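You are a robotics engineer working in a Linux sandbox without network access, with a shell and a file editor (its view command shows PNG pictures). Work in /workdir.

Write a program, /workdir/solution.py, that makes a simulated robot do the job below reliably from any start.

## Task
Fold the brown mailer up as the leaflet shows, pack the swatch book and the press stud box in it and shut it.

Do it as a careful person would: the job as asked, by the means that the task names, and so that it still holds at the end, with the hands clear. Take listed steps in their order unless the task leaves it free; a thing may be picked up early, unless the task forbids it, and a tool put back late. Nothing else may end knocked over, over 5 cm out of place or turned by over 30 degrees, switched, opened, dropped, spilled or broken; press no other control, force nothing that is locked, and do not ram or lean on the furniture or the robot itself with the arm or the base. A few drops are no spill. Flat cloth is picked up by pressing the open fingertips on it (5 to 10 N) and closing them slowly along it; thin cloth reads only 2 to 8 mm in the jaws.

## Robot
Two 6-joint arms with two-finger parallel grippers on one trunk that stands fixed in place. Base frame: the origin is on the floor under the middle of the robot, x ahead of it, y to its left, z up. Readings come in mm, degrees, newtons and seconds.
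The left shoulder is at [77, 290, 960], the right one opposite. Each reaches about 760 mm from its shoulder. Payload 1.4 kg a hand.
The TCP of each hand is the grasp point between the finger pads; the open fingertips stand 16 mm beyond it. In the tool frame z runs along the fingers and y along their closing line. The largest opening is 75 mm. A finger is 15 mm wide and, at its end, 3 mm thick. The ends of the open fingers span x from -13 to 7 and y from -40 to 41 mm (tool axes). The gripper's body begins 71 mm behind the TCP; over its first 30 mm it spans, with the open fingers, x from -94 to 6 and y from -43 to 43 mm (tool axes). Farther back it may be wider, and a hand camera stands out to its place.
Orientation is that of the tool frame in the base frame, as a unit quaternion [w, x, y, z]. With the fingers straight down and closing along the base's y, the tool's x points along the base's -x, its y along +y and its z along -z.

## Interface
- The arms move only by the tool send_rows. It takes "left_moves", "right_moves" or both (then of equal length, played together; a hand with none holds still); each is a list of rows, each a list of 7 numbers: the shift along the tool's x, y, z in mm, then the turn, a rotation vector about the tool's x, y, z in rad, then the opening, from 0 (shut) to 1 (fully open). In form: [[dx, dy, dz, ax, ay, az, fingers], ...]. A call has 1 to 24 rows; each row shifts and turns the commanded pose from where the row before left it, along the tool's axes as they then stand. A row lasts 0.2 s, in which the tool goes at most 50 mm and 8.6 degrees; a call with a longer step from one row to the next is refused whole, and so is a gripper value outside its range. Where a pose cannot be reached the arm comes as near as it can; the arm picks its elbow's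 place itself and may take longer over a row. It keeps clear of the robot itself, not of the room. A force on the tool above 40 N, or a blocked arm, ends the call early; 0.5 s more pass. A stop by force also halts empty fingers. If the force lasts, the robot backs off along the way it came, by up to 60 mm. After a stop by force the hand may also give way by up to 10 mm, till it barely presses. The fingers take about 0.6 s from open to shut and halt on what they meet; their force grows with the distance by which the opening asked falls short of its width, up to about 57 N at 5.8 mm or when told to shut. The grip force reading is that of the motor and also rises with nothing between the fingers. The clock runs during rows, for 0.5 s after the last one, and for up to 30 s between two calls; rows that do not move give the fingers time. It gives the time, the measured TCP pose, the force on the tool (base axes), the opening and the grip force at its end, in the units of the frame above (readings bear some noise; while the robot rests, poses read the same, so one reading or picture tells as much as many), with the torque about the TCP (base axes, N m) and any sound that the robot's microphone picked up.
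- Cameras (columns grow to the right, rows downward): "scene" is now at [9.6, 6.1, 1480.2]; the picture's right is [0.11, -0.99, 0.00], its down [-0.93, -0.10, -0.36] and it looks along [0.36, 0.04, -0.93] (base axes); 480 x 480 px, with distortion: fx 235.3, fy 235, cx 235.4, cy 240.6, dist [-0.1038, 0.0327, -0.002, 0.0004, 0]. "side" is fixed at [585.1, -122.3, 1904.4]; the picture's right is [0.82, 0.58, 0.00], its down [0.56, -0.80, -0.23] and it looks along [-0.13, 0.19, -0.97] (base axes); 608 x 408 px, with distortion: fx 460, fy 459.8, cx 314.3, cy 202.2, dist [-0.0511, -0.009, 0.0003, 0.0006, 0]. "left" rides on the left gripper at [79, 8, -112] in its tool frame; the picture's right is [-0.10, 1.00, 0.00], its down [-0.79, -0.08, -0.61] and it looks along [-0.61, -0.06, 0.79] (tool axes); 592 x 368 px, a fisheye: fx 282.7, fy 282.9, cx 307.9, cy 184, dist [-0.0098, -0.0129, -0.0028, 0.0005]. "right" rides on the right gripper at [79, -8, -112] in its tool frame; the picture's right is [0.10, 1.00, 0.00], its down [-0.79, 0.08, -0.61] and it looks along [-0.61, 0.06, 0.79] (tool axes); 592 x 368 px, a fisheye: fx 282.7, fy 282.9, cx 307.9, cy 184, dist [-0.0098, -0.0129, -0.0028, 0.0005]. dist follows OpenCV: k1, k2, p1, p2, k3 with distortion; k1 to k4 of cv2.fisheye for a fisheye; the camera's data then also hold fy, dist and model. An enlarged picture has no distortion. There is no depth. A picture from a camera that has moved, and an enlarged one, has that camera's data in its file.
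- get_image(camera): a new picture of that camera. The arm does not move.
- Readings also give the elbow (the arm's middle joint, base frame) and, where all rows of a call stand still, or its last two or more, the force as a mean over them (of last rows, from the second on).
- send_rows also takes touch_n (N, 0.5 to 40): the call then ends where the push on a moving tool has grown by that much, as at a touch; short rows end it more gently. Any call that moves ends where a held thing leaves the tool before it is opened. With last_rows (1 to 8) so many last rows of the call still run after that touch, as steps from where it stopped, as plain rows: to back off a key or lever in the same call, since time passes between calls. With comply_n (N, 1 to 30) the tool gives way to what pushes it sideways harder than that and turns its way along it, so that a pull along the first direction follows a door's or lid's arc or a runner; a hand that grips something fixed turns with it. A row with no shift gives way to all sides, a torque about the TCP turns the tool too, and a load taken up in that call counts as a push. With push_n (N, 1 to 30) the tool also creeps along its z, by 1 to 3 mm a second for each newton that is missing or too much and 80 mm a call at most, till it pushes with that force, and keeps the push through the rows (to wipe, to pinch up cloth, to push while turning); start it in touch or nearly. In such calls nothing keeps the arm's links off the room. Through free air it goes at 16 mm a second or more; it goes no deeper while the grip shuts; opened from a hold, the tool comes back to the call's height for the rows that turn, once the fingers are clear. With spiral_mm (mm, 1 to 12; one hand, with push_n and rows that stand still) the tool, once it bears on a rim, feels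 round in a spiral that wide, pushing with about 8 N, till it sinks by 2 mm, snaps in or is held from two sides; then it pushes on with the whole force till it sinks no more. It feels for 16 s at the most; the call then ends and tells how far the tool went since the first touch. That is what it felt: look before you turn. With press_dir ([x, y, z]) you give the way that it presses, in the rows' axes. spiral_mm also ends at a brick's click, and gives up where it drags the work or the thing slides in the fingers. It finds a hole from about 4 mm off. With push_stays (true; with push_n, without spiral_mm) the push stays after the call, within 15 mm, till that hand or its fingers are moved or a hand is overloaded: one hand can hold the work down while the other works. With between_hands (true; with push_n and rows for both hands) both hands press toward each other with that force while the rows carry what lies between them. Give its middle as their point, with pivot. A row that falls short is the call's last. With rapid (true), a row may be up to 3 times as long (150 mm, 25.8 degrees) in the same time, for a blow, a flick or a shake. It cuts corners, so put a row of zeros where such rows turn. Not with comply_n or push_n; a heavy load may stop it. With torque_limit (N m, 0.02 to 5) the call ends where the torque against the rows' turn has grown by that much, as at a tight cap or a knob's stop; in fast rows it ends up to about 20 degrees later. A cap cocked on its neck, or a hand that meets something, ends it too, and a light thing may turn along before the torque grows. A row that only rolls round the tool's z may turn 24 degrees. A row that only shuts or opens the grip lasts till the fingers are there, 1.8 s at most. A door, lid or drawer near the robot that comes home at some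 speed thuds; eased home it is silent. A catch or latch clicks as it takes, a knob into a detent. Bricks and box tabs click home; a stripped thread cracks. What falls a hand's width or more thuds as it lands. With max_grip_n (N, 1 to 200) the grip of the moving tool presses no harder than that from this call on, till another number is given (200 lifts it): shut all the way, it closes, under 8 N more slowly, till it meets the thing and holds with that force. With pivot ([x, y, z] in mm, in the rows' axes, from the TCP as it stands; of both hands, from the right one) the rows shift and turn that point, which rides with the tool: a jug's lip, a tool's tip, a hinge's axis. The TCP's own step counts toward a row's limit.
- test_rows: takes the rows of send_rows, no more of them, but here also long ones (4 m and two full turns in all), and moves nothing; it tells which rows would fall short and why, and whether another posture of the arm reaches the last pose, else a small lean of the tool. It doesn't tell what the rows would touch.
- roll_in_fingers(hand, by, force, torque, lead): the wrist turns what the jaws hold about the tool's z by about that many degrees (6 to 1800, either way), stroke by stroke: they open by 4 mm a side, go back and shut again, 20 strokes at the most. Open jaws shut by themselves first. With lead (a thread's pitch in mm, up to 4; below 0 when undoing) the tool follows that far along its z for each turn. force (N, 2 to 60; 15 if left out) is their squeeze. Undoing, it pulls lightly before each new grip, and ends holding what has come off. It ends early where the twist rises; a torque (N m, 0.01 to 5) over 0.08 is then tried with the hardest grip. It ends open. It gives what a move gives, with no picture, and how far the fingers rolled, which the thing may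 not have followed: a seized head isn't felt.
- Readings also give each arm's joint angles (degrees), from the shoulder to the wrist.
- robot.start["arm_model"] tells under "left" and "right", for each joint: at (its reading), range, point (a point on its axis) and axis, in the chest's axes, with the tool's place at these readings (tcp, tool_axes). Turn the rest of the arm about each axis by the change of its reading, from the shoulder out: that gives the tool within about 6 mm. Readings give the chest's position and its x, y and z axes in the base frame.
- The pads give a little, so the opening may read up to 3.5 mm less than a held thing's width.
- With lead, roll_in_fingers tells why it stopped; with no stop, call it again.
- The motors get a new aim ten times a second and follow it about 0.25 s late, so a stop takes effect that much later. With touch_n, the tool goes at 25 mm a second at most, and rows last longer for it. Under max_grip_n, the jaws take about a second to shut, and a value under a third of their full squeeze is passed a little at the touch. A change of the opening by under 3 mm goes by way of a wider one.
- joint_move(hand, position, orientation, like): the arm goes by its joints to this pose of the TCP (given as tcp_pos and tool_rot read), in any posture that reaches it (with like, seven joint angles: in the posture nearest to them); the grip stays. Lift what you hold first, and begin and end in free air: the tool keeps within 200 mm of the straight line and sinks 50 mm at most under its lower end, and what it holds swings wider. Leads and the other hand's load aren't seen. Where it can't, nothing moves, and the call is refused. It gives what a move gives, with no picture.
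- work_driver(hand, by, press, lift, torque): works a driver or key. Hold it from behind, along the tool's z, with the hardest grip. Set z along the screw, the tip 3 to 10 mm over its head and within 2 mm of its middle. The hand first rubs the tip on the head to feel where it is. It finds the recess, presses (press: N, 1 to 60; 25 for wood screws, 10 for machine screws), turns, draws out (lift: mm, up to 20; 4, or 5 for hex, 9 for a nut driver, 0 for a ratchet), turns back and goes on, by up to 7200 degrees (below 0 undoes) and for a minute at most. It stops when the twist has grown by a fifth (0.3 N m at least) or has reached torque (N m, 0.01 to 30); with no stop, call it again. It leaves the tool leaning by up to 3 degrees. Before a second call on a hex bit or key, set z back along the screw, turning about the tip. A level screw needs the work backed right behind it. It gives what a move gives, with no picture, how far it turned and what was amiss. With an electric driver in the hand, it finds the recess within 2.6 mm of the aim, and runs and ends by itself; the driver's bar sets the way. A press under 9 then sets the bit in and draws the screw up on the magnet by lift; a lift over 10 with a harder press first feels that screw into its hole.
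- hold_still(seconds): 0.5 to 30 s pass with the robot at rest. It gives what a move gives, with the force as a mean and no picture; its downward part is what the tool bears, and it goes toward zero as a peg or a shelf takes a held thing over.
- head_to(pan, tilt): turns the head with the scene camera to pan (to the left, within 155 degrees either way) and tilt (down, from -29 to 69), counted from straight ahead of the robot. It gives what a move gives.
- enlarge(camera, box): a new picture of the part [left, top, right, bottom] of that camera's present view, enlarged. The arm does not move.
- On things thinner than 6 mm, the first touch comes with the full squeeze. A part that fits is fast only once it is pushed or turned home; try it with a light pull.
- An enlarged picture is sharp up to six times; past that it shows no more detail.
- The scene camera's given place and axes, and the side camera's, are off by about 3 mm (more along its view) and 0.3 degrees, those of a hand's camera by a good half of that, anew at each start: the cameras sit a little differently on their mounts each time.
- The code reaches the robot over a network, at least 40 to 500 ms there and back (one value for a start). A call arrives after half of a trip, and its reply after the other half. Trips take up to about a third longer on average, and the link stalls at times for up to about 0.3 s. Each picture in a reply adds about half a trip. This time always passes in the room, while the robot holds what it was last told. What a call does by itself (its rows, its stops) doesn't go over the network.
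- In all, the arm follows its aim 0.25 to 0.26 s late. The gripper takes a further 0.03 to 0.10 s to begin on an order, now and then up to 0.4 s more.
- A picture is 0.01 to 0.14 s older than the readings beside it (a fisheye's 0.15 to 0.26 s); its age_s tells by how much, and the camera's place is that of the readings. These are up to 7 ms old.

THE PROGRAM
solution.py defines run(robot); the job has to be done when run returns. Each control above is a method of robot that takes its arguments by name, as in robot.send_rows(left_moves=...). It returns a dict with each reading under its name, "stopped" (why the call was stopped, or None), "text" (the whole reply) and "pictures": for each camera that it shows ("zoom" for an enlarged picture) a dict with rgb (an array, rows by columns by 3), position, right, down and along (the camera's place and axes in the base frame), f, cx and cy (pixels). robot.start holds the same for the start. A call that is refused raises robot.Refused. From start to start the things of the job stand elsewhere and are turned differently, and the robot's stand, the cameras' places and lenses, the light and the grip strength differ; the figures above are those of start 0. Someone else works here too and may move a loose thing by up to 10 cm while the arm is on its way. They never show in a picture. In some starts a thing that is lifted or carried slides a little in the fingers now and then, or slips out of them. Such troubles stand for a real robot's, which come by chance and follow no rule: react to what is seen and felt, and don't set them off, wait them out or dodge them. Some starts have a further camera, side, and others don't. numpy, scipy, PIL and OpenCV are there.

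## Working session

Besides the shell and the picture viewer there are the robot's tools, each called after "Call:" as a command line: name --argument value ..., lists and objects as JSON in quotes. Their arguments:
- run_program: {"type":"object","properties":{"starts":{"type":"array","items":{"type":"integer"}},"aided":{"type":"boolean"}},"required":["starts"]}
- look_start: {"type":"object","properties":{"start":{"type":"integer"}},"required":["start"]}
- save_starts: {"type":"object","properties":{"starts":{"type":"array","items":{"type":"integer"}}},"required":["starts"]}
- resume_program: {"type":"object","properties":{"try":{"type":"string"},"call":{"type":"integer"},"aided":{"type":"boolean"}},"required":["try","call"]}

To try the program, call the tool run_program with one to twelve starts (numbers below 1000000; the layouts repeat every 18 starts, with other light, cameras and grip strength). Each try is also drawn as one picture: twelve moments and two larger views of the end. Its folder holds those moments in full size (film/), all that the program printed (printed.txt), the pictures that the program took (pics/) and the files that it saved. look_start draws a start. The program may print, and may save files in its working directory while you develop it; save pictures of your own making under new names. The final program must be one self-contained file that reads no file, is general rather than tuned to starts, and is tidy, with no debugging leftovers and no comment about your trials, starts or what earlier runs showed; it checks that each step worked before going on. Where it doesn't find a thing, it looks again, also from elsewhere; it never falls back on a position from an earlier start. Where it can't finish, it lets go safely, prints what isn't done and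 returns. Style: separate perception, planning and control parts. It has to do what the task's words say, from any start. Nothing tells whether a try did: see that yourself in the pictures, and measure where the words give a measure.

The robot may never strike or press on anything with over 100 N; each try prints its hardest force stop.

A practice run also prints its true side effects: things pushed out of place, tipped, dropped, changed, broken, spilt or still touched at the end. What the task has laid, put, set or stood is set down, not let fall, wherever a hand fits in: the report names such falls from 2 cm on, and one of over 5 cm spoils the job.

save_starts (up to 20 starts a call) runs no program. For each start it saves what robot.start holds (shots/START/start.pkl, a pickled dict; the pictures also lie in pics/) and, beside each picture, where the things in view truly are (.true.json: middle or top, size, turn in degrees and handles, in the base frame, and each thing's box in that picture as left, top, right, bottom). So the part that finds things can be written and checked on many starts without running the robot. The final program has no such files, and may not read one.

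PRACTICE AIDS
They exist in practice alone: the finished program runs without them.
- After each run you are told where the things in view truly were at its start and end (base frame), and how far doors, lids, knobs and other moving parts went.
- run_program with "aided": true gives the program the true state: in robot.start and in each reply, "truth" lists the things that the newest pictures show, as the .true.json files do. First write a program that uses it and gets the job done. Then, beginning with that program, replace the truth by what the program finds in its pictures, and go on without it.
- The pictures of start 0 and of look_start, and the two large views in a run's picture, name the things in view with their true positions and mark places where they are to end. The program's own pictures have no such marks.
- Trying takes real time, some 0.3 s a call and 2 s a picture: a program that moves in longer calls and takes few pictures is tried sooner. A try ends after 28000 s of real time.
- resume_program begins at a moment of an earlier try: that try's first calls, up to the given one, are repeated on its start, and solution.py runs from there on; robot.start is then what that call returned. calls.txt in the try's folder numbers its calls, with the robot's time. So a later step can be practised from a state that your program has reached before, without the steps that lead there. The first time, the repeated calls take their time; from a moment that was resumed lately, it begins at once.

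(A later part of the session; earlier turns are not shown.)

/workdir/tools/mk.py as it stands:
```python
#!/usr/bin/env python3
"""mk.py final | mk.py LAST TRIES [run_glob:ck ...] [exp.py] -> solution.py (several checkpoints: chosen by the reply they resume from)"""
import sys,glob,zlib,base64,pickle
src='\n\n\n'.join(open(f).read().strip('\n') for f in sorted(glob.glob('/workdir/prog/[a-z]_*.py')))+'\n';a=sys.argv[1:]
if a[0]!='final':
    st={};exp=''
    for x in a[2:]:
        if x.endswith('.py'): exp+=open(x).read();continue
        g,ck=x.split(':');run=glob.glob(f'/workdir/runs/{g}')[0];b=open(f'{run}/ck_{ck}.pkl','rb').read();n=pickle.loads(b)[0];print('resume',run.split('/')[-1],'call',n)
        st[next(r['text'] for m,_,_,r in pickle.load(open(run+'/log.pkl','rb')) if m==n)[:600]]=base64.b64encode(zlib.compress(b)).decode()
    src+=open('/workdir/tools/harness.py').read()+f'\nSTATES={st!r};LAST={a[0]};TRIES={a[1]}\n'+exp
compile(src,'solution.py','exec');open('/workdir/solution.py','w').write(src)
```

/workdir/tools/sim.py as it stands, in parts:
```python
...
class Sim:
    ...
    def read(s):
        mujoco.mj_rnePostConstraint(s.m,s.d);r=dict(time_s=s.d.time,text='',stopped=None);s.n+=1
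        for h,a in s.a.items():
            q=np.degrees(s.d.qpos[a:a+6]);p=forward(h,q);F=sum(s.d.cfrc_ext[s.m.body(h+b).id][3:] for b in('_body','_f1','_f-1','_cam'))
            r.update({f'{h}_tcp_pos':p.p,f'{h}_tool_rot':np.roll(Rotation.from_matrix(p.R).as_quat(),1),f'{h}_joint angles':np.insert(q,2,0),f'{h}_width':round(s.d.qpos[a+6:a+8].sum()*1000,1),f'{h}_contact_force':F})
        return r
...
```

```bash
cd /workdir && cat prog/g_folds.py
```

```text
# ---- strokes ----------------------------------------------------------------
# Each function below yields the strokes of one hand for one piece of the job.
# They are written for the left hand, in the mailer's frame; the right hand
# plays their mirror image.  Card springs back, so every fold is overbent.

END = {"front": -1, "back": 1}
BESIDE = aim((0, 230, 120), tool_axes(0, 10, 0))


def swing(goal):
    return SimpleNamespace(kind="swing", aims=[goal])


def line(*aims, **pace):
    return SimpleNamespace(kind="line", aims=aims, pace=pace)


def wait(seconds):
    return SimpleNamespace(kind="wait", aims=[], seconds=seconds)


def feel(width):
    """Goes on only if the jaws hold something at least this wide."""
    return SimpleNamespace(kind="feel", aims=[], width=width)


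def jaws(opening, force=200):
    return SimpleNamespace(kind="jaws", aims=[], opening=opening, force=force)


def release(opening):
    return SimpleNamespace(kind="release", aims=[], opening=opening)


def lift(height):
    """Eases the hand's force and raises it from wherever it is."""
    return SimpleNamespace(kind="lift", aims=[], height=height)


def hold_down(x, y, force, R, opening=0):
    yield swing(aim((x, y, 75), R, opening=opening))
    yield line(aim((x, y, 14), R))
    yield line(aim((x, y, 7), R), aim((x, y, 7), R, (0, 0, -force)), speed=4)


def hold_for(wall):
    """Holds the floor down from a side that leaves the other hand room at this wall's ear."""
    if wall == "front":
        yield from hold_down(25, 25, 15, tool_axes(-25, 50, -115))
    else:
        yield from hold_down(10, 15, 17, rx(-25) @ tool_axes(0, 15, 0))


def brace_for_front():
    yield line(aim((25, 25, 7), tool_axes(-25, 50, -115), (-3, 0, -16)))


def hold_side_wall():
    """Holds the blank by its flat side wall, out of the lid's way."""
    yield lift(100)
    yield from hold_down(0, 176, 18, tool_axes(90, 33, -90), 72)


def hold_inside():
    R = rx(-18) @ tool_axes(0, 25, 0)
    yield swing(aim((-10, 150, 115), rx(-25) @ tool_axes(30, 20, 0), opening=0))
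    yield swing(aim((0, 15, 105), R))
    yield from hold_down(0, 8, 17, R)


def leave_inside():
    yield lift(105)
    yield swing(aim((-10, 170, 115), rx(-25) @ tool_axes(30, 20, 0)))


def lift_ear(wall):
    """Pushes on the cut edge of a flat ear and takes it up by friction, till it stays a little raised."""
    edge, lean, top = (vec(-84, 155.2, 0), 0, 36) if wall == "front" else (vec(77, 155.2, 0), 8, 32)
    R, flank = ry(-lean) @ tool_axes(0, -6, -90), (0, -3, 16 + 7.5 * sin(lean))
    yield swing(aim(edge + (0, 11, 70), R, opening=0, at=flank))
    yield line(aim(edge + (0, 8, 8), R, at=flank))
    yield line(aim(edge + 6 * EY, R, -EZ, at=flank),
               *[aim(edge, R, (0, -push, -press), at=flank) for push, press in ((1.5, 1.5), (3.5, 1.5), (3.5, 0.3))],
               speed=4, rest=2)
    yield line(*[aim(crease("left front ear", angle)(edge), rx(0.6 * angle) @ R,
                     rx(angle) @ vec(0, -3, ramp(angle, {0: 0, 8: 1, 16: 1, 24: 0.7})), at=flank)
                 for angle in range(4, top + 1, 4)], speed=6, rest=1)


def raise_by_ear(wall):
    """Pinches the raised ear, lifts the wall by it till the wall stays off the table, and flattens the ear."""
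    end, R, low_finger, flank = END[wall], tool_axes(0, 52, -90), (0, 18, 16), (0, 3, 16)
    top = 32 if wall == "front" else 43
    grip = tool_at(crease("left front ear", 38)((104 * end, 124, CARD / 2)), R)

    def raised(angle, force=0.0):
        turn = crease(wall, angle)
        return Aim(turn @ grip, turn.R @ EZ * force)

    yield swing(aim((92 * end, 185, 50), R, opening=30, at=low_finger))
    yield line(aim((92 * end, 170, 10), R, at=low_finger))
    yield line(aim((92 * end, 165, 1), R, at=low_finger), aim((92 * end, 144, 1), R, at=low_finger), speed=6)
    yield line(Aim(grip), speed=6)
    yield line(Aim(grip, opening=0), rest=4)
    yield feel(1)
    yield line(*[raised(angle, 2.5 + 0.7 * end) for angle in range(4, top + 1, 4)], turn=6, rest=3)
    eased = raised(0.45 * top)
    yield line(raised(0.7 * top), eased)
    yield line(Aim(eased.pose, opening=20), rest=2)
    yield line(Aim(backed_off(eased.pose, 55)))
    yield line(aim((82 * end, 146, 45), R, opening=0, at=flank))
    yield line(aim((82 * end, 146, 3), R, (0, 0, -1.5), at=flank), speed=8, rest=8)
    yield line(aim((88 * end, 175, 55), R))


BEFORE_FRONT = aim((-128, 60, 80), tool_axes(-90, 8, 0))


def reach_front():
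    yield line(aim((-115, 170, 80), tool_axes(-35, 20, -70), opening=0), BEFORE_FRONT, speed=25, turn=7)


def behind_front(angle, height=50.0, lean=20.0, force=NO_FORCE):
    turn = crease("front", angle)
    return aim(turn((-59 - height, 45, -2)), tool_axes(-90, lean, 0), turn.R @ force)


def pushing_front(angle):
    force = vec(ramp(angle, {10: 2.5, 50: 0, 120: 0, 140: 2}), 0,
                ramp(angle, {10: 0, 40: 2.5, 80: 3.5, 95: 4.5, 130: 5, 140: 8}))
    return behind_front(angle, ramp(angle, {10: 56, 50: 52, 120: 52, 140: 49}),
                        ramp(angle, {10: 22, 50: 30, 90: 30, 140: 10}), force)


def raise_front():
    """Gets a fingertip under the loosened front wall and pushes it upright."""
    yield line(aim((-132, 45, 2), tool_axes(-90, 15, 0)), aim((-117, 45, 2), tool_axes(-90, 22, 0), (2, 0, 0)))
    yield line(*map(pushing_front, np.linspace(10, 95, 10)), speed=10, rest=5)
    yield line(*map(behind_front, (80, 60, 40)), behind_front(35, 80), BEFORE_FRONT, speed=15)


def straighten_ear(wall_angle):
    """Twists the ear by which the front wall was lifted outward, or it would wedge on the flat side wall."""
    def holding(wall, ear, opening=None, back=0.0):
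        panel, steep = (folded("left front ear", {"front": a, "left front ear": ear}) for a in (wall, max(wall, 64)))
        pose = tool_at(panel((-96, 134, CARD / 2)), steep.R @ tool_axes(-90, 90, 0))
        return Aim(backed_off(pose, back), opening=opening)

    yield line(holding(wall_angle, 5, 36, 50), speed=20)
    yield line(holding(wall_angle, 5), speed=8)
    yield line(holding(max(wall_angle, 50), 5, 14), holding(max(wall_angle, 58), 5, 0), rest=4)
    yield feel(1)
    yield line(holding(70, 2), holding(78, -12), rest=4)
    yield line(holding(64, -2))
    yield line(holding(wall_angle, 0, 30), rest=2)
    yield line(holding(wall_angle, 0, 30, 50), Aim(BEFORE_FRONT.pose, opening=0), speed=20)


def overbend_front(wall_angle):
    yield line(behind_front(wall_angle - 14, 75, 15), speed=20)
    yield line(*map(pushing_front, [*np.arange(wall_angle - 14, 85, 10), *range(90, 141, 5)]), speed=10)
    yield wait(15)
    yield line(*map(behind_front, range(130, 65, -15)), BEFORE_FRONT, speed=15)


def leave_front():
    yield line(aim((-85, 70, 110), tool_axes(-70, 20, 0)), speed=20)
    yield swing(aim((60, 190, 90), tool_axes(0, 20, -90)))


def bend_back():
    """Slides the fingers under the far end of the raised lid and swings lid and back wall over."""
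    def under(angle, y, force=0.0):
        skew, turn = ramp(angle, {30: 35, 100: 8}), crease("back", angle)
        return aim(turn((ramp(angle, {20: 264, 60: 249}), y, -6)),
                   tool_axes(skew, ramp(angle, {10: 62, 35: 78}), skew - 90), turn.R @ EZ * force, 0)

    yield swing(under(28, 170))
    yield line(under(5, 120), speed=20)
    yield line(under(3, 110), under(3, 75), under(12, 60))
    yield line(*[under(angle, ramp(angle, {30: 58, 70: 42}), ramp(angle, {15: 0, 40: 1.1}))
                 for angle in range(25, 146, 10)], speed=22)
    yield wait(20)
    yield line(*[under(angle, 50) for angle in range(140, 69, -10)], under(68, 170), speed=30)


def sweep_ear(wall, wall_angle, overbend):
    """Pushes the ear of an upright wall round to the inside."""
    end, ear = END[wall], f"left {wall} ear"
    R = ry(-18 * (wall == "back")) @ tool_axes(85, 35, -95)

    def behind(angle, force=0.0):
        panel = folded(ear, {wall: wall_angle + ramp(angle, {-10: 0, 10: 6, 90: 0, 140: -3}), ear: angle})
        return aim(panel((83 * end, 141, -ramp(angle, {0: 3, 90: 6}))), R, panel.R @ EZ * force)

    yield swing(aim((92 * end, 185, 70), R, opening=0))
    yield line(aim((92 * end, 175, 22), R), aim((92 * end, 141, 22), R), speed=15)
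    yield line(*[behind(angle, ramp(angle, {0: 0, 10: 1, 144: 1, 156: 2})) for angle in range(0, overbend + 1, 12)],
               speed=9, rest=8)
    yield line(*map(behind, (125, 105, 85, 65)), aim((45 * end, 175, 35), R), speed=15)


def raise_side_wall():
    """Lifts the flat side wall's edge with one finger, steps the other under it, and bends the wall up."""
    first, second, both, edge = (6, -31.5, 16), (6, 31.5, 16), (6, 0, 16), 234.5

    def axes(yaw, roll, lean):
        return rz(-yaw) @ ry(-roll) @ tool_axes(90, lean, -90)

    def under(angle, force=0.0, inward=0.0):
        turn = crease("left outer", angle)
        point = (0, ramp(angle, {10: 225.3, 40: 221.3, 65: 211.3}), ramp(angle, {10: -6, 50: 0}))
        return aim(turn(point), axes(0, 0, 40), turn.R @ vec(0, -inward, force), at=both)

    R = axes(12, -2, -4)
    yield swing(aim((31.5, edge + 12, 60), R, opening=60, at=first))
    yield line(aim((31.5, edge + 9, 8), R, at=first))
    yield line(aim((31.5, edge + 8, 0), R, (0, 0, -1), at=first), aim((31.5, edge, 0), R, (0, -1.5, -1.5), at=first),
               aim((31.5, edge, 0), R, (0, -3, -1.5), at=first), speed=4, rest=2)
    yield line(aim((31.5, edge, 13), axes(12, 11, -4), (0, -3, 0.3), at=first),
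               aim((31.5, edge, 13), axes(0, 11, -4), (0, -3, 0.3), at=first),
               aim((-31.5, edge, 1), axes(-6, 11, -4), (0, -3, 0.3), at=second),
               aim((-31.5, edge - 6, 10), axes(-6, 0, 30), (0, -3, 0.5), at=second),
               aim((0, edge - 8, 10), axes(0, 0, 30), (0, -1, 0.5), at=both), speed=3, turn=4)
    yield line(*[under(angle, 0.8, ramp(angle, {20: 1.2, 45: 0})) for angle in range(10, 71, 10)], speed=10, rest=3)
    yield line(*map(under, (55, 40, 25)), aim((0, 245, 50), axes(0, 0, 30), at=both), speed=15)


def on_ears(walls, along, ear_angle, force=0.0, above=0.0, tilt=0.0):
    """The open fingers lying on the top edges of both ears; pressing there pulls front and back wall upright."""
    front, back = (folded(f"left {wall} ear", {wall: angle, f"left {wall} ear": ear_angle})(
        (END[wall] * ramp(along, {29: 116.5, 55.2: 102}), 100 + along, CARD / 2)) for wall, angle in zip(END, walls))
    R = ry(tilt - atan2(back[2] - front[2], back[0] - front[0])) @ tool_axes(90, 46, -90)
    return aim((front + back) / 2 + above * EZ, R, (0, -0.1 * force, -force), back[0] - front[0] - 11, (-26, 0, -4))


def ear_reach(walls):
    """How far along the ears they are close enough together for the open fingers."""
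    return next((along for along in range(38, 52) if on_ears(walls, along, 74).opening < FULL_OPENING), 52)


def press_ears(walls):
    along = ear_reach(walls)
    yield swing(on_ears(walls, along, 74, above=45))
    yield line(on_ears(walls, along, 74, above=5))
    yield line(on_ears(walls, along, 74, 4), speed=3, rest=1)
    yield line(*[on_ears(walls + (90 - walls) * u, along, 74 + 8 * u, 4 + 7 * u) for u in np.linspace(0, 1, 8)[1:]], rest=3)


ASTRIDE, PALM_DOWN = tool_axes(0, 33, 0), tool_axes(0, 52, 0)


def on_inner_wall(outer, top, inner, reach, gap, roll=15.0, force=NO_FORCE):
    """The inner finger on the inner wall, `reach` from its crease; the outer finger backs the upright outer wall."""
    point = folded("left inner", {"left outer": outer, "left top": top, "left inner": inner})((25, 171 + reach, -gap))
    opening = 56 if top < 89 else min(56, (105.5 - point[1]) / cos(roll))
    R = rx(-roll) @ tool_axes(0, ramp(outer, {30: 38, 70: 52}), 0)
    return aim(point, R, force, opening, (2, -opening / 2, 14))


def stand_wall_up():
    """Stands a raised side wall up and lays its inner part level over the ears."""
    yield swing(on_inner_wall(30, 0, 0, 105, 1.5))
    yield line(on_inner_wall(10, 0, 0, 80, 1.5))
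    yield line(on_inner_wall(13, 0, 0, 62, 5))
    yield line(*[on_inner_wall(a, 3, 0, ramp(a, {30: 50, 70: 42}), ramp(a, {30: 15, 70: 4}), ramp(a, {50: 30, 90: 18}),
                               rx(a) @ EZ * ramp(a, {35: 0, 70: 0.8})) for a in range(30, 91, 10)],
               *[on_inner_wall(90, a, 0, ramp(a, {0: 44, 90: 38}), 3, force=rx(90 + a) @ EZ * 2.2)
                 for a in range(15, 91, 15)], speed=10, rest=4)


def catch_wall():
    """Stands a side wall up again that has been rolled over once and has sprung back."""
    def behind(angle, gap, force=0.0):
        turn = crease("left outer", angle)
        return aim(turn((25, 153, -gap)), rx(-ramp(angle, {45: 50, 90: 15})) @ PALM_DOWN, turn.R @ EZ * force, 52, (2, 26, 14))

    yield swing(Aim(behind(45, 14).pose.shifted((0, 30, 50)), opening=52))
    yield line(behind(45, 14))
    yield line(*[behind(angle, 0, 1.2) for angle in range(45, 91, 9)], speed=5, rest=3)


def roll_inner_wall(start):
    """Rolls the inner wall down over the ears between the two fingers."""
    yield line(*[on_inner_wall(90, 90, a, ramp(a, {40: 34, 70: 38}), 0, ramp(a, {30: 15, 80: 0}), -3 * EZ)
                 for a in range(start, 71, 10)], speed=5, rest=2)


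def astride_wall():
    yield swing(aim((10, 100, 100), PALM_DOWN, opening=40))
    yield line(aim((25, 98, 30), PALM_DOWN))


def pinch_wall():
    """Squeezes the inner wall against the outer one, rising so that its tabs slide over the floor."""
    yield line(aim((25, 95, 27), PALM_DOWN, opening=21))
    yield line(aim((25, 97, 28), PALM_DOWN, EZ, 14), aim((25, 100, 30), PALM_DOWN, opening=5), speed=2, rest=4)


def seat_wall(force):
    """With the jaws only just round the rolled wall, the palm presses its tabs into the slots."""
    yield line(aim((25, 100, 29), PALM_DOWN, opening=16), rest=1)
    yield line(aim((25, 100, 22), PALM_DOWN), speed=3)
    yield line(aim((25, 100, 22), PALM_DOWN, opening=8.8), rest=2)
    yield line(aim((25, 100, 18), PALM_DOWN, -force * EZ), rest=3)
    yield line(aim((25, 100, 23), PALM_DOWN))


def clamp_wall():
    yield swing(aim((-20, 100, 110), ASTRIDE, opening=36))
    yield line(aim((-3, 100, 30), ASTRIDE))
    yield line(aim((-3, 100, 18), ASTRIDE, opening=14), aim((-3, 100, 15), ASTRIDE, (0, 0, -9), 7), speed=5, rest=2)


def leave_wall():
    yield lift(3)
    yield jaws(38)
    yield lift(85)
    yield swing(BESIDE)


def lay_in(item, level):
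    """Carries a held item in and sets it down at this height, the wrist leaning away from the upright lid."""
    R, spot, held = ry(-14) @ tool_axes(-90), vec(2 + level / 6, 0, level + 6), item.size[1] - 8
    outside, over = aim((-20, 235, 100), R), aim((-8, 0, 100), R)
    yield swing(outside)
    yield feel(held)
    yield line(over, speed=25)
    yield feel(held)
    yield line(aim(spot + 14 * EZ, R))
    yield line(aim(spot, R), aim(spot, R, (0, 0, -2)), speed=4, rest=1)
    yield release(item.size[1] + 12)
    yield line(aim(spot + 25 * EZ, R), speed=6)
    yield line(over, outside, speed=25)


def hold_rim():
    """Holds the mailer down with both fingers lying across a side wall."""
    R, spot, at = tool_axes(90, 42, -90), vec(-22, 99, 64), (-22, 0, 0)
    yield swing(aim(spot + (0, 20, 45), R, opening=34, at=at))
    yield line(aim(spot + 6 * EZ, R, at=at))
    yield line(aim(spot, R, (0, 0, -13), at=at), speed=4)


def leave_rim():
    yield lift(15)
    yield line(aim((-30, 170, 110), tool_axes(90, 42, -90)), speed=25)


def twist_wing(angles, start):
    """Breaks a wing's crease by pinching and turning the wing, which does not push the mailer about."""
    grip = tool_at((176, 124, CARD / 2), ry(90) @ tool_axes(-90, 55, -90))

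    def holding(angle, back=0.0, opening=None):
        return Aim(folded("left wing", angles | {"left wing": angle}) @ backed_off(grip, back), opening=opening)

    yield swing(aim((10, 205, 150), tool_axes(-70, 40, -70), opening=32))
    yield swing(holding(start, 50))
    yield line(holding(start))
    yield jaws(0, 20)
    yield feel(1)
    yield line(*map(holding, np.linspace(start, 70, 10)[1:]), turn=8.2, rest=2)
    yield line(*map(holding, np.linspace(70, 35, 6)[1:]), turn=8.2)
    yield jaws(20)
    yield line(holding(35, 45), speed=20)


def fold_wing(angles):
    """Pushes a wing that stands off the lid round till it nearly lies on the lid."""
    def behind(angle, force=0.0, reach=44.0):
        lid = angles["lid"] + ramp(angle, {20: 0, 50: 4, 90: 0, 140: -4, 156: -6})
        panel, azimuth = folded("left wing", angles | {"lid": lid, "left wing": angle}), ramp(angle, {10: -80, 80: -45})
        return aim(panel((173, 91.6 + reach, -ramp(angle, {0: 3, 90: 5}))), tool_axes(azimuth, 57, azimuth),
                   panel.R @ EZ * force, 0)

    yield line(behind(5, reach=75), behind(5), speed=15, turn=8)
    yield line(*[behind(angle, ramp(angle, {20: 0, 60: 2.2, 125: 2.2, 156: 3.5})) for angle in range(24, 157, 12)],
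               speed=9, turn=8, rest=3)
    yield wait(10)
    yield line(*map(behind, (140, 125, 105, 85, 65)), aim((0, 190, 140), tool_axes(-50, 40, -60)), speed=15, turn=8)


def fold_tuck(angles):
    """Pinches the tuck flap from the side and bends it square only: its spring is what keeps the lid shut."""
    grip = tool_at((266, 53, CARD / 2), ry(90) @ tool_axes(90, 45, -90))

    def holding(angle, back=0.0, force=0.0, opening=None):
        state = angles | {"lid": angles["lid"] - 0.05 * angle, "tuck": angle}
        return Aim(folded("tuck", state) @ backed_off(grip, back), folded("lid", state).R @ EZ * -force, opening)

    yield swing(aim((20, 180, 230), tool_axes(90, 45, -90), opening=30))
    yield swing(holding(angles["tuck"], 60))
    yield line(holding(angles["tuck"]))
    yield jaws(0, 20)
    yield feel(1)
    yield line(*[holding(angle, force=1.2) for angle in np.linspace(angles["tuck"], 103, 15)[1:]], turn=8.2, rest=3)
    yield line(*map(holding, np.linspace(103, 53, 8)), turn=8.2)
    yield jaws(22)
    yield line(holding(53, 60), speed=20)
    yield swing(aim((0, 200, 230), tool_axes(70, 20, -90), opening=0))


def back_up():
    """Presses a fingertip on the table against the back wall, so that the mailer cannot slide away."""
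    R, at, foot = tool_axes(-8, 55, -98), (7.5, 3, 16), vec(60, 15, 0)
    yield swing(aim((70, 190, 90), tool_axes(0, 48, -85), opening=0))
    yield line(aim((88, 135, 55), tool_axes(0, 55, -90), at=at), aim(foot + (14, 10, 20), R, at=at), speed=22, turn=7)
    yield line(aim(foot + (8, 0, 5), R, at=at), aim(foot + 4 * EZ, R, at=at), aim(foot, R, (0, 0, -12), at=at), speed=6)


def leave_back():
    yield lift(30)
    yield line(aim((100, 190, 70), tool_axes(0, 48, -85)), speed=25)


STRADDLE = 44.0
TUCK_ENTRY = ((120, 105), (128, 108), (136, 111), (143, 112), (149, 113), (153, 113), (157, 111), (161, 107))


def lid_axes(lean):
    return ry(-lean) @ tool_axes(-90, 42, -90)


def astride_tuck(angles, slope, tuck, gap=0.0):
    """One finger on the tuck flap and one behind the lid; `slope` is the lid's angle from flat, 180 when shut."""
    state = angles | {"lid": slope - angles["back"], "tuck": tuck}
    flap, lid = folded("tuck", state), folded("lid", state)
    lever, opening = 41, ramp(slope, {100: STRADDLE + 12, 112: STRADDLE})
    lean = ramp(slope + tuck, {150: 10, 185: 2}) + np.clip(slope - 112, 0, 32)
    on_flap = ramp(tuck, {angles["tuck"]: 12, 98: 175}) / lever
    hinge = ramp(slope, {91: 0, 100: 220, 108: 280})
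    on_lid = max(0, hinge - on_flap * (lever + 114 * cos(tuck))) / (114 - STRADDLE * max(0, -sin(slope + tuck - lean)))
    force = NO_FORCE if gap else flap.R @ EZ * on_flap + lid.R @ EZ * on_lid
    return aim(flap((234.3 + lever, -20, -gap)), lid_axes(lean), force, opening, (7, -opening / 2, 16))


def take_lid(angles):
    """Bends the tuck flap past square while the lid's unbroken crease holds the lid up, then tips the lid."""
    slope, tuck = angles["back"] + angles["lid"], angles["tuck"]
    near = astride_tuck(angles, slope, tuck, 14)
    yield swing(Aim(near.pose.shifted((0, 170, 20)), opening=near.opening))
    yield line(Aim(near.pose.shifted((0, 15, 12))), speed=25)
    yield line(astride_tuck(angles, slope, tuck, 6))
    yield line(*[astride_tuck(angles, max(a, slope), max(b, tuck)) for a, b in (
        (0, 0), (91, 58), (94, 68), (97, 78), (98, 88), (100, 97), (106, 101), (112, 103))], speed=8, rest=1)


def press_lid(angles, offset):
    """With the flap's end inside the front wall, the finger on the flap rolls away and the other shuts the lid."""
    def on_lid(slope, rolled, force):
        point = folded("lid", angles | {"lid": slope - angles["back"]})((194, -20, 0)) + offset * (1 - rolled)
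        opening = STRADDLE + 12 * rolled ** 3
        return aim(point, lid_axes(32 - 40 * rolled), force, opening, (7, opening / 2 + 1, 16))

    yield line(*[on_lid(163 + 9 * u, u, (ramp(u, {0: 2, 0.5: 0}), 0, -4.5)) for u in np.linspace(0, 1, 9)[1:]], turn=6)
    yield line(on_lid(183, 1, -7 * EZ), speed=5)
    yield wait(10)
    yield lift(70)
```

```bash
cd /workdir && cat prog/h_ctl.py && cat prog/e_watch.py && cat tools/harness.py && cat tools/seat.py
```

```text
# =============================================================================
# Control
# =============================================================================

JOINT_LAG = vec(0.2, 0.75, 0.35, 0.35, 0.35, 0.35)    # degrees by which friction holds a joint back
JOINT_SAG = vec(0, 0.2, 0, 0.1, 0, 0)
ITEM_GRIP = 30    # newtons


class Arm:
    """Turns aims into rows, making up for the arm's errors, softness and friction."""

    def __init__(self, hand, rig):
        self.hand, self.side, self.rig = hand, SIDE[hand], rig
        self.errors = ArmErrors(hand)
        self.way = np.zeros(6)
        self.command, self.unsure = self.read_pose(), True
        self.aim_here()

    def aim_here(self):
        """Makes the pose that the tool has now its aim."""
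        self.goal_joints = self.read_joints()
        self.aim = Aim(self.pose, opening=self.width)

    def reading(self, name):
        return self.rig.readings[f"{self.hand}_{name}"]

    def read_pose(self):
        return Pose(self.reading("tcp_pos"), Rotation.from_quat(np.roll(self.reading("tool_rot"), -1)).as_matrix())

    def read_joints(self):
        """Joint angles that agree with the TCP reading, which is the finer of the two."""
        by_joints = forward(self.hand, np.delete(self.reading("joint angles"), 2))
        pose = self.read_pose()
        return inverse(self.hand, pose.nudged(by_joints.minus(pose) * (0, 0, 0, 0.5, 0.5, 0.5)))[0]

    @property
    def width(self):
        return float(self.reading("width"))

    @property
    def loaded(self):
        """Whether the jaws squeeze something as wide as an item."""
        return self.width > 40 and self.reading("grip_force") > 15

    @property
    def force(self):
        """What the tool exerts."""
        readings = self.rig.readings
        return -vec(*readings.get(f"{self.hand}_mean force", readings[f"{self.hand}_contact_force"]))

    @property
    def pose(self):
        force = self.force
        return self.errors.tool(self.read_joints(), self.way[0], force if np.linalg.norm(force) > 2.5 else None)

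    @property
    def tip(self):
        return self.pose(TIP)

    @property
    def miss(self):
        """How far the fingertips are from their aim."""
        return np.linalg.norm(self.tip - self.aim.pose(TIP))

    def joints_for(self, aim):
        """Joint readings for an aim; at the arm's limits the fingers turn or lean a little about their tips."""
        def reaching(R):
            return self.errors.joints(tool_at(aim.pose(TIP), R), aim.force)

        R = aim.pose.R
        for _ in range(30):
            q, margin = reaching(R)
            if margin > 0:
                return q
            gains = vec(*[reaching(from_rotvec(axis / 2) @ R)[1] - margin for axis in (EX, EY, EZ)])
            R = from_rotvec(unit(gains)) @ R
        raise Failure(f"the {self.hand} arm does not reach {aim.pose.p.round()}")

    def command_for(self, aim):
        q = self.joints_for(aim)
        self.way = np.clip(self.way + (q - self.goal_joints) / 0.15, -1, 1)
        self.goal_joints = q
        self.aim = Aim(aim.pose, aim.force, self.aim.opening if aim.opening is None else aim.opening)
        q = q + JOINT_LAG * self.way - JOINT_SAG + SERVO_GIVE * push_torques(self.hand, q, aim.force)
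        return forward(self.hand, np.clip(q, JOINT_LOW + 1, JOINT_HIGH - 1))


def rows_through(pose, commands):
    """The rows that take the commanded pose from `pose` through `commands`."""
    rows = []
    for command in commands:
        step = command.pose.minus(pose)
        row = [*(step[:3] @ pose.R), *np.radians(step[3:] @ pose.R), np.clip(command.opening / FULL_OPENING, 0, 1)]
        rows.append([float(value) for value in row])
        pose = command.pose
    return rows


class Rig:
    """The robot: its two arms, its cameras and its latest readings."""

    def __init__(self, robot):
        self.robot = robot
        self.readings = robot.start
        self.left, self.right = Arm("left", self), Arm("right", self)
        self.arms = (self.left, self.right)
        self.clicks = 0

    def call(self, name, **arguments):
        try:
            reply = getattr(self.robot, name)(**arguments)
        except self.robot.Refused as refusal:
            raise Failure(f"the robot refused a call ({refusal})") from refusal
        if "left_tcp_pos" in reply:
            self.readings = reply
        self.clicks += str(reply.get("heard", "")).count("click")
        return reply

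    def picture(self, camera):
        return self.call("get_image", camera=camera)["pictures"][camera]

    def play(self, paths, rest=0):
        """Plays one aim a row for each arm in `paths`, then `rest` still rows."""
        self.send([{arm: Aim(arm.command_for(path[min(i, len(path) - 1)]), opening=arm.aim.opening)
                    for arm, path in paths.items()} for i in range(max(map(len, paths.values())) + rest)])

    def send(self, commands, **options):
        """Sends commanded poses in steps that a row allows; goes on where a flap merely left the fingers."""
        steps, last = [], {arm: Aim(arm.command) for arm in commands[0]}
        for ends in commands:
            ways = [ends[arm].pose.minus(last[arm].pose) for arm in ends]
            parts = 1 + int(max(max(np.linalg.norm(way[:3]) / 46, np.linalg.norm(way[3:]) / 8.3) for way in ways))
            steps += [{arm: last[arm].toward(ends[arm], (k + 1) / parts) for arm in ends} for k in range(parts)]
            last = ends
        for part in np.array_split(np.arange(len(steps)), (len(steps) + 23) // 24):
            rows = {f"{arm.hand}_moves": rows_through(arm.command, [steps[i][arm] for i in part]) for arm in last}
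            resting = {arm: arm.read_pose() for arm in self.arms if arm not in last}
            stopped = self.call("send_rows", **rows, **options)["stopped"]
            for arm in last:
                arm.command = steps[part[-1]][arm].pose
            if stopped:
                self.recover(stopped, resting)
                done = part[0] + int(re.search(r"row (\d+)", stopped)[1])
                return self.send(steps[done - 1:] + steps[-1:])

    def recover(self, stopped, resting):
        """A stop leaves both arms commanded to where they were just then; this gives a resting arm its push back."""
        wanted = {arm: Aim(arm.command, opening=arm.aim.opening) for arm in resting}
        for arm in self.arms:
            arm.command, arm.unsure = resting.get(arm, arm.read_pose()), True
        if "left the tool" not in stopped:
            raise Failure(f"a move was {stopped}")
        if wanted:
            self.send([wanted] * 2)
        for arm in self.arms:
            stopped = arm not in resting and self.rebase(arm)
            if stopped:
                return self.recover(stopped, resting)

    def grip(self, arm, opening, force=200):
        """Opens or shuts the fingers on the spot; they press no harder than `force` from now on."""
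        arm.aim.opening = opening
        self.send([{arm: Aim(arm.command, opening=opening)}] * 2, max_grip_n=force)

    def release(self, arm, opening):
        """Lets go of an item that has been set down; the push ends first, or the hand would lunge."""
        self.move({arm: [Aim(arm.pose)]})
        self.grip(arm, opening, ITEM_GRIP)
        self.grip(arm, opening)

    def move(self, aims, speed=12.0, turn=5.0, rest=0):
        """Moves arms in step along straight lines through their lists of aims, at most `speed` mm a row."""
        paths = {arm: [] for arm in aims}
        last = {arm: arm.aim for arm in aims}
        for i in range(max(map(len, aims.values()))):
            ends = {arm: way[min(i, len(way) - 1)] for arm, way in aims.items()}
            count = 1 + int(max(max(np.linalg.norm(ends[arm].pose(TIP) - last[arm].pose(TIP)) / speed,
                                    np.linalg.norm(ends[arm].pose.minus(last[arm].pose)[3:]) / turn,
                                    np.linalg.norm(ends[arm].force - last[arm].force) / 2.5) for arm in aims))
            for arm in aims:
                paths[arm] += [last[arm].toward(ends[arm], (k + 1) / count) for k in range(count)]
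            last = ends
        self.play(paths, rest)

    def swing(self, aims, rest=0):
        """Moves arms through free air to their aims, evenly in their joints."""
        for arm in aims:
            if arm.unsure:
                self.rebase(arm)
                arm.aim_here()
        ends = {arm: arm.joints_for(aim) for arm, aim in aims.items()}
        count = 2 + int(max(max(np.abs(ends[arm] - arm.goal_joints).max() / 7,
                                np.linalg.norm(aims[arm].pose.p - arm.aim.pose.p) / 35) for arm in aims))
        self.play({arm: [Aim(arm.errors.tool(q), opening=aim.opening)
                         for q in np.linspace(arm.goal_joints, ends[arm], count + 1)[1:-1]] + [aim]
                   for arm, aim in aims.items()}, rest)

    def lift(self, arm, height, outward=0):
        self.move({arm: [Aim(arm.aim.pose), Aim(arm.aim.pose.shifted((0, outward * arm.side, height)))]})

    def perform(self, arm, frame, strokes):
        """Plays planned strokes with one arm; `frame` is the frame they were planned in."""
        for stroke in strokes:
            aims = [planned.placed(frame, arm.side) for planned in stroke.aims]
            if stroke.kind == "swing":
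                self.swing({arm: aims[0]})
            elif stroke.kind == "line":
                self.move({arm: aims}, **stroke.pace)
            elif stroke.kind == "lift":
                self.lift(arm, stroke.height)
            elif stroke.kind == "release":
                self.release(arm, stroke.opening)
            elif stroke.kind == "jaws":
                self.grip(arm, stroke.opening, stroke.force)
            elif stroke.kind == "wait":
                self.call("hold_still", seconds=stroke.seconds)
            elif stroke.kind == "feel" and arm.width < stroke.width:
                raise Failure(f"the {arm.hand} hand is empty")

    def let_go(self, arm):
        """Frees a hand from wherever a step broke off: it eases, opens a little, backs out and rises."""
        arm.aim_here()
        back = backed_off(arm.aim.pose, 50)
        self.move({arm: [arm.aim]})
        self.grip(arm, min(arm.width + 10 * (arm.width > 1), FULL_OPENING))
        self.move({arm: [Aim(back), Aim(back.shifted(EZ * shortfall(back(TIP)[2], TABLE_Z + 110)))]})

    def rebase(self, arm):
        """Makes the robot's own commanded pose known again; returns why that was stopped, if it was."""
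        arm.command, arm.unsure = arm.read_pose(), False
        return self.call("joint_move", hand=arm.hand, position=arm.command.p.tolist(),
                         orientation=np.roll(Rotation.from_matrix(arm.command.R).as_quat(), 1).tolist(),
                         like=list(arm.reading("joint angles")))["stopped"]
class Watcher:
    """Keeps track of the room, the mailer and the items with the robot's cameras."""

    def __init__(self, rig):
        self.rig = rig
        self.scene = self.room = self.mailer = None

    def close_up(self, points, margin=0):
        """An enlarged scene picture that holds the given points."""
        pixels = self.scene.project(points)
        middle = (pixels.min(0) + pixels.max(0)) / 2
        half = max(np.ptp(pixels, axis=0).max() / 2 + margin, 38)
        box = np.clip(np.r_[middle - half, middle + half], 0, self.scene.rgb.shape[0] - 1)
        reply = self.rig.call("enlarge", camera="scene", box=[int(v) for v in box])
        return View(reply["pictures"]["zoom"], self.scene.pose)

    def survey(self):
        """Finds the flat blank, corrects the scene camera's pose by it, and finds the table and the leaflet."""
        for pan, tilt in ((0, 60), (0, 68), (15, 55), (-15, 55)):
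            self.rig.call("head_to", pan=pan, tilt=tilt)
            self.scene = View(self.rig.picture("scene"))
            rough, _ = search_blank(self.scene)
            view = self.close_up(rough(flat(OUTLINE)))
            level = fit_blank(view, rough, (20, 20, 0.01, 0.001, 0.001, 5), (20, 10, 5, 3))[0]
            seen, _, agreeing = fit_blank(view, level, (5, 5, 5, 0.3, 0.3, 1), (3, 3))
            if agreeing > 120:
                break
        else:
            raise Failure("no flat mailer was found")
        self.mailer = Mailer(on_table(*seen.p[:2], seen.heading))
        self.scene.pose = self.mailer.pose @ seen.inv() @ self.scene.pose
        corner = table_corner(self.scene)
        self.room = Room(corner, find_leaflet(self.scene, corner))

    def expect(self, angles):
        self.mailer = self.mailer.changed(angles)

    def look(self, ranges=None, cases=({},)):
        """Measures the mailer's place and the creases in `ranges`; searches wider if it is not where it was.

        Each of `cases` is a guess at some angles, and the one that the picture bears out best is taken."""
        corner = self.room.corner
        hands = [body for arm in self.rig.arms for body in hand_solids(arm.hand, arm.pose, arm.width)]

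        def fitted(mailer):
            guesses = [mailer.changed(case) for case in cases]
            fit = MailerFit(self.close_up(np.vstack([guess.corners() for guess in guesses]), 10), corner, hands)
            best = max((fit.follow(guess, ranges or {}) for guess in guesses), key=fit.evidence)
            return best, fit.agreement(best)

        found, agreement = fitted(self.mailer)
        if agreement < 0.66:
            wide = MailerFit(self.close_up(self.mailer.corners(), 40), corner, hands)
            moved = fitted(wide.slide(wide.slide(self.mailer, 120, 40), 40, 16))
            found, agreement = max((found, agreement), moved, key=lambda pair: pair[1])
        if agreement < 0.5:
            raise Failure("the mailer does not look as it should")
        self.mailer = found.changed(pose=on_table(*found.pose.p[:2], found.pose.heading))
        return self.mailer

    def locate(self, item):
        """The item's pose on the table, or None."""
        spots = item_spots(View(self.rig.picture("scene"), self.scene.pose), item, self.room.corner)
        return next(filter(None, (self.locate_near(item, spot) for spot in spots)), None)

    def locate_near(self, item, spot):
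        return find_item(self.close_up(spot + block((-110, -110, 0), (110, 110, 0))), item, spot)

    def locate_by_hand(self, arm, item, near):
        """The pose of an item under a hand: by that hand's camera if it can tell, else by the scene camera."""
        return (find_item(View(self.rig.picture(arm.hand), arm.pose @ arm.errors.camera), item, near)
                or self.locate_near(item, near))

    def look_inside(self):
        """A view into the open mailer with the light's colour taken out, and the colours in its opening."""
        opening = self.mailer.pose([[(x, y, 62) for x in range(-54, 55, 2)] for y in range(-90, 91, 2)])
        view = self.close_up(opening.reshape(-1, 3))
        colours = sample(cv2.GaussianBlur(view.rgb, (0, 0), 1), view.project(opening))
        gain = np.float32(CARD_COLOUR / np.median(np.r_[colours[:12], colours[-12:]], (0, 1)))
        view.rgb = view.rgb * gain
        return view, colours * gain

    def holds(self, item):
        """Whether the item is seen through the open top of the mailer."""
        return (item.colour(self.look_inside()[1]) > 0.6).mean() > 0.025


# ---- development harness ----
import pickle, base64, zlib, traceback, sys, io, time
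np.set_printoptions(precision=1, suppress=True, linewidth=200, legacy='1.25')
def say(*a): print(*[round(float(x),2) if isinstance(x,(float,np.floating)) else x for x in a],file=_OUT,flush=True)
ABBR={'front wall':'F','back wall':'B','lid':'lid','tuck flap':'tuck'}
for _n in('left','right'):
    for _a,_b in(('front ear','fe'),('back ear','be'),('outer wall','o'),('wall top','t'),('inner wall','i'),('lid wing','w')): ABBR[_n+' '+_a]=_n[0].upper()+_b
LONG={(n[0].upper()+''.join(w[0] for w in n.split()[1:]) if ' ' in n else {'front':'F','back':'B'}.get(n,n)):n for n in PANELS if n!='floor'}
class Spy:
    def __init__(s,robot,n): s._r=robot;s.start=robot.start;s.Refused=robot.Refused;s.n=n;s.log=[];s.last={}
    def __getattr__(s,name):
        def f(**k):
            s.n+=1;r=getattr(s._r,name)(**k);s.last=r
            s.log.append((s.n,name,k,{x:({c:{u:w for u,w in p.items() if u!='rgb'} for c,p in y.items()} if x=='pictures' else y) for x,y in r.items()}))
            odd=[l for l in r['text'].split('\n') if any(w in l for w in('short','heard','stopped'))]
            if odd: say('  #',s.n,*[o[:110] for o in odd])
            return r
        return f
def truth():
    T={}
    for t in SPY.last.get('truth') or []:
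        if t['name'][13:] in ABBR and 'moves' in t: T[ABBR[t['name'][13:]]]=t['now']
        elif 'centre' in t: T[t['name']]=t
    return T
def keep(label): cv2.imwrite('pk_%03d_%s.jpg'%(SPY.n,label.replace(' ','_')),list(SPY.last['pictures'].values())[0]['rgb'][...,::-1],[1,96])
def patch(cls,name):
    def deco(f): old=getattr(cls,name);setattr(cls,name,lambda *a,**k:f(old,*a,**k))
    return deco
@patch(MailerFit,'agreement')
def _(old,s,m): global AG;AG=old(s,m);return AG
@patch(Watcher,'look')
def _(old,s,ranges=None,cases=({},)):
    before=s.mailer;LOOKS.append((SPY.n+1,before.pose.p,before.pose.heading,before.angles,ranges,(s.scene.pose.p,s.scene.pose.R),[(a.hand,a.pose.p,a.pose.R,a.width) for a in s.rig.arms],cases))
    try: return old(s,ranges,cases)
    finally:
        m=s.mailer;T=truth();t=T.get('brown mailer');keep('look');e=m.pose.minus(on_table(*t['centre'][:2],t['yaw']+90))[[0,1,5]].round() if t else ''
        say('[%d]'%SPY.n,'%.0f,%.0f,%.0f'%(*m.pose.p[:2],m.pose.heading),e,'%.2f'%AG,*[f"{k}={m[n]:.0f}"+(f"({T[k]:.0f})" if abs(T.get(k,m[n])-m[n])>3 else '') for k,n in LONG.items() if n in(ranges or{}) or abs(T.get(k,m[n])-m[n])>(8 if k[1:] not in('t','i') else 14)])
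def _item(s,how,item,p):
    t=truth().get(item.name);keep(how);say('[%d]'%SPY.n,how,item.name[:5],p and np.r_[p.p[:2],p.heading].round(),p and t and np.r_[p.p[:2]-t['centre'][:2],wrap(p.heading-t['yaw'],180)].round());return p
@patch(Watcher,'locate')
def _(old,s,item): return _item(s,'loc',item,old(s,item))
@patch(Watcher,'locate_by_hand')
def _(old,s,arm,item,near): return _item(s,'hand',item,old(s,arm,item,near))
@patch(Watcher,'holds')
def _(old,s,item):
    r=old(s,item);t=truth().get(item.name);keep('holds');say('[%d]'%SPY.n,'holds',r,t and(s.mailer.pose.inv()(t['centre']).round(),t['yaw'],t['tilt']));return r
@patch(Watcher,'survey')
def _(old,s):
    old(s);l=find_leaflet(s.scene,s.room.corner);g=working_pose(s.room);pickle.dump(s.scene.data,open('scene.pkl','wb'))
    say('survey',s.mailer.pose.p[:2],s.mailer.pose.heading,s.room.corner,l and np.r_[l.p[:2],l.heading],'goal',g.p[:2],g.heading)
_fae=fit_arm_errors
def fit_arm_errors(h,shots,b): r=_fae(h,shots,b);say('cal',len(shots),r[1],r[0].params[:9].round());return r
@patch(Rig,'perform')
def _(old,s,arm,frame,strokes):
    name=getattr(strokes,'__name__','')
    for i,st in enumerate(strokes):
        old(s,arm,frame,[st])
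        print(SPY.n,arm.hand[0],name,i,st.kind,'tip',frame.inv()(arm.tip).round(),'err',((arm.tip-arm.aim.pose(TIP))@frame.R).round(),'F',arm.force@frame.R,'w',arm.width,arm.reading('grip_force'),file=_DET,flush=True)
        if (name,i) in PEEK: peek(f'{name}{i}')
def peek(label):
    w=JOB.watcher;w.close_up(w.mailer.pose(block((-110,-150,0),(130,150,100))));keep(label);T=truth()
    print('   ',label,*[f'{k}={T[k]:.0f}' for k in LONG if abs(T.get(k,0))>1.5],file=_DET,flush=True)
class _P(pickle.Pickler):
    def persistent_id(s,o):
        if isinstance(o,Spy): return 'robot'
        if isinstance(o,type) and globals().get(o.__name__) is o and o.__name__!='Rotation': return o.__name__
        if isinstance(o,np.ndarray) and o.size>50000: return o.shape
class _U(pickle.Unpickler):
    def persistent_load(s,i): return SPY if i=='robot' else np.zeros(i,'f') if isinstance(i,tuple) else globals()[i]
def run(robot):
    global _OUT,_DET,SPY,JOB,LOOKS
    _OUT=open('out.txt','w');_DET=open('det.txt','w');SPY=Spy(robot,0);LOOKS=[];first=0
    try:
        if STATES:
            import difflib;STATE=STATES[max(STATES,key=lambda k:difflib.SequenceMatcher(None,k,robot.start['text'][:600],False).ratio())]
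            SPY.n,first,b=pickle.loads(zlib.decompress(base64.b64decode(STATE)));JOB=_U(io.BytesIO(b)).load()
            if 'left_tcp_pos' in robot.start: JOB.rig.readings=robot.start
        else: JOB=Job(SPY)
        if 'experiment' in globals(): experiment(JOB)
        for i,(name,step) in list(enumerate(JOB.steps()))[first:LAST+1]:
            def logged():
                try: return step()
                except Failure as f: say('!! FAIL',SPY.n,f);raise
            t=JOB.attempt(logged,TRIES)
            if t: say('!! GAVE UP',name,t);break
            b=io.BytesIO();_P(b).dump(JOB);pickle.dump((SPY.n,i+1,b.getvalue()),open(f'ck_{i}.pkl','wb'));say('== CK',i,name[:22],'call',SPY.n,'t',JOB.rig.readings['time_s'])
    except Exception:
        say(*[l.strip()[-40:] for l in traceback.format_exc().split("\n") if l.startswith("  File")],traceback.format_exc()[-200:])
    pickle.dump(SPY.log,open('log.pkl','wb'));pickle.dump(LOOKS,open('looks.pkl','wb'))
PEEK={('lift_ear',3),('raise_by_ear',6),('raise_front',1),('straighten_ear',4),('straighten_ear',7),('overbend_front',2),('bend_back',4),('raise_side_wall',4),('stand_wall_up',3),('catch_wall',2),('roll_inner_wall',0),('pinch_wall',1),('seat_wall',2),('seat_wall',3),('lay_in',5),('twist_wing',5),('fold_wing',2),('fold_tuck',5),('take_lid',3),('take_lid',4),('take_lid',5),('press_lid',0),('press_lid',2)}
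import glob,re,sys
for d in sum([sorted(glob.glob(f'/workdir/runs/{a}*')) for a in sys.argv[1:]],[]):
    out=[];L=open(d+'/det.txt').read().split('\n');last=''
    for i,l in enumerate(L):
        if ' seat_wall 3 ' in l:
            v=[float(x) for x in re.findall(r'-?\d+\.\d*',l)];h=l.split()[1];t=re.search(h.upper()+r't=(\d+)',L[i+1])
            out.append(('| '+h+' ' if h!=last else '')+f"y{v[1]:.0f} z{v[2]:.0f} g{v[10]:.0f} t{t and t[1]};");last=h
    if out: print(d[-2:],*out[:8])
```

```bash
cd /workdir && tools/mk.py final && wc solution.py && python3 -c "
import ast;ast.parse(open('solution.py').read())" && grep -n "open(\|truth\|imwrite\|pickle" solution.py; cp solution.py bak/final_064.py
```

```text
  2238  12655 104642 solution.py
```

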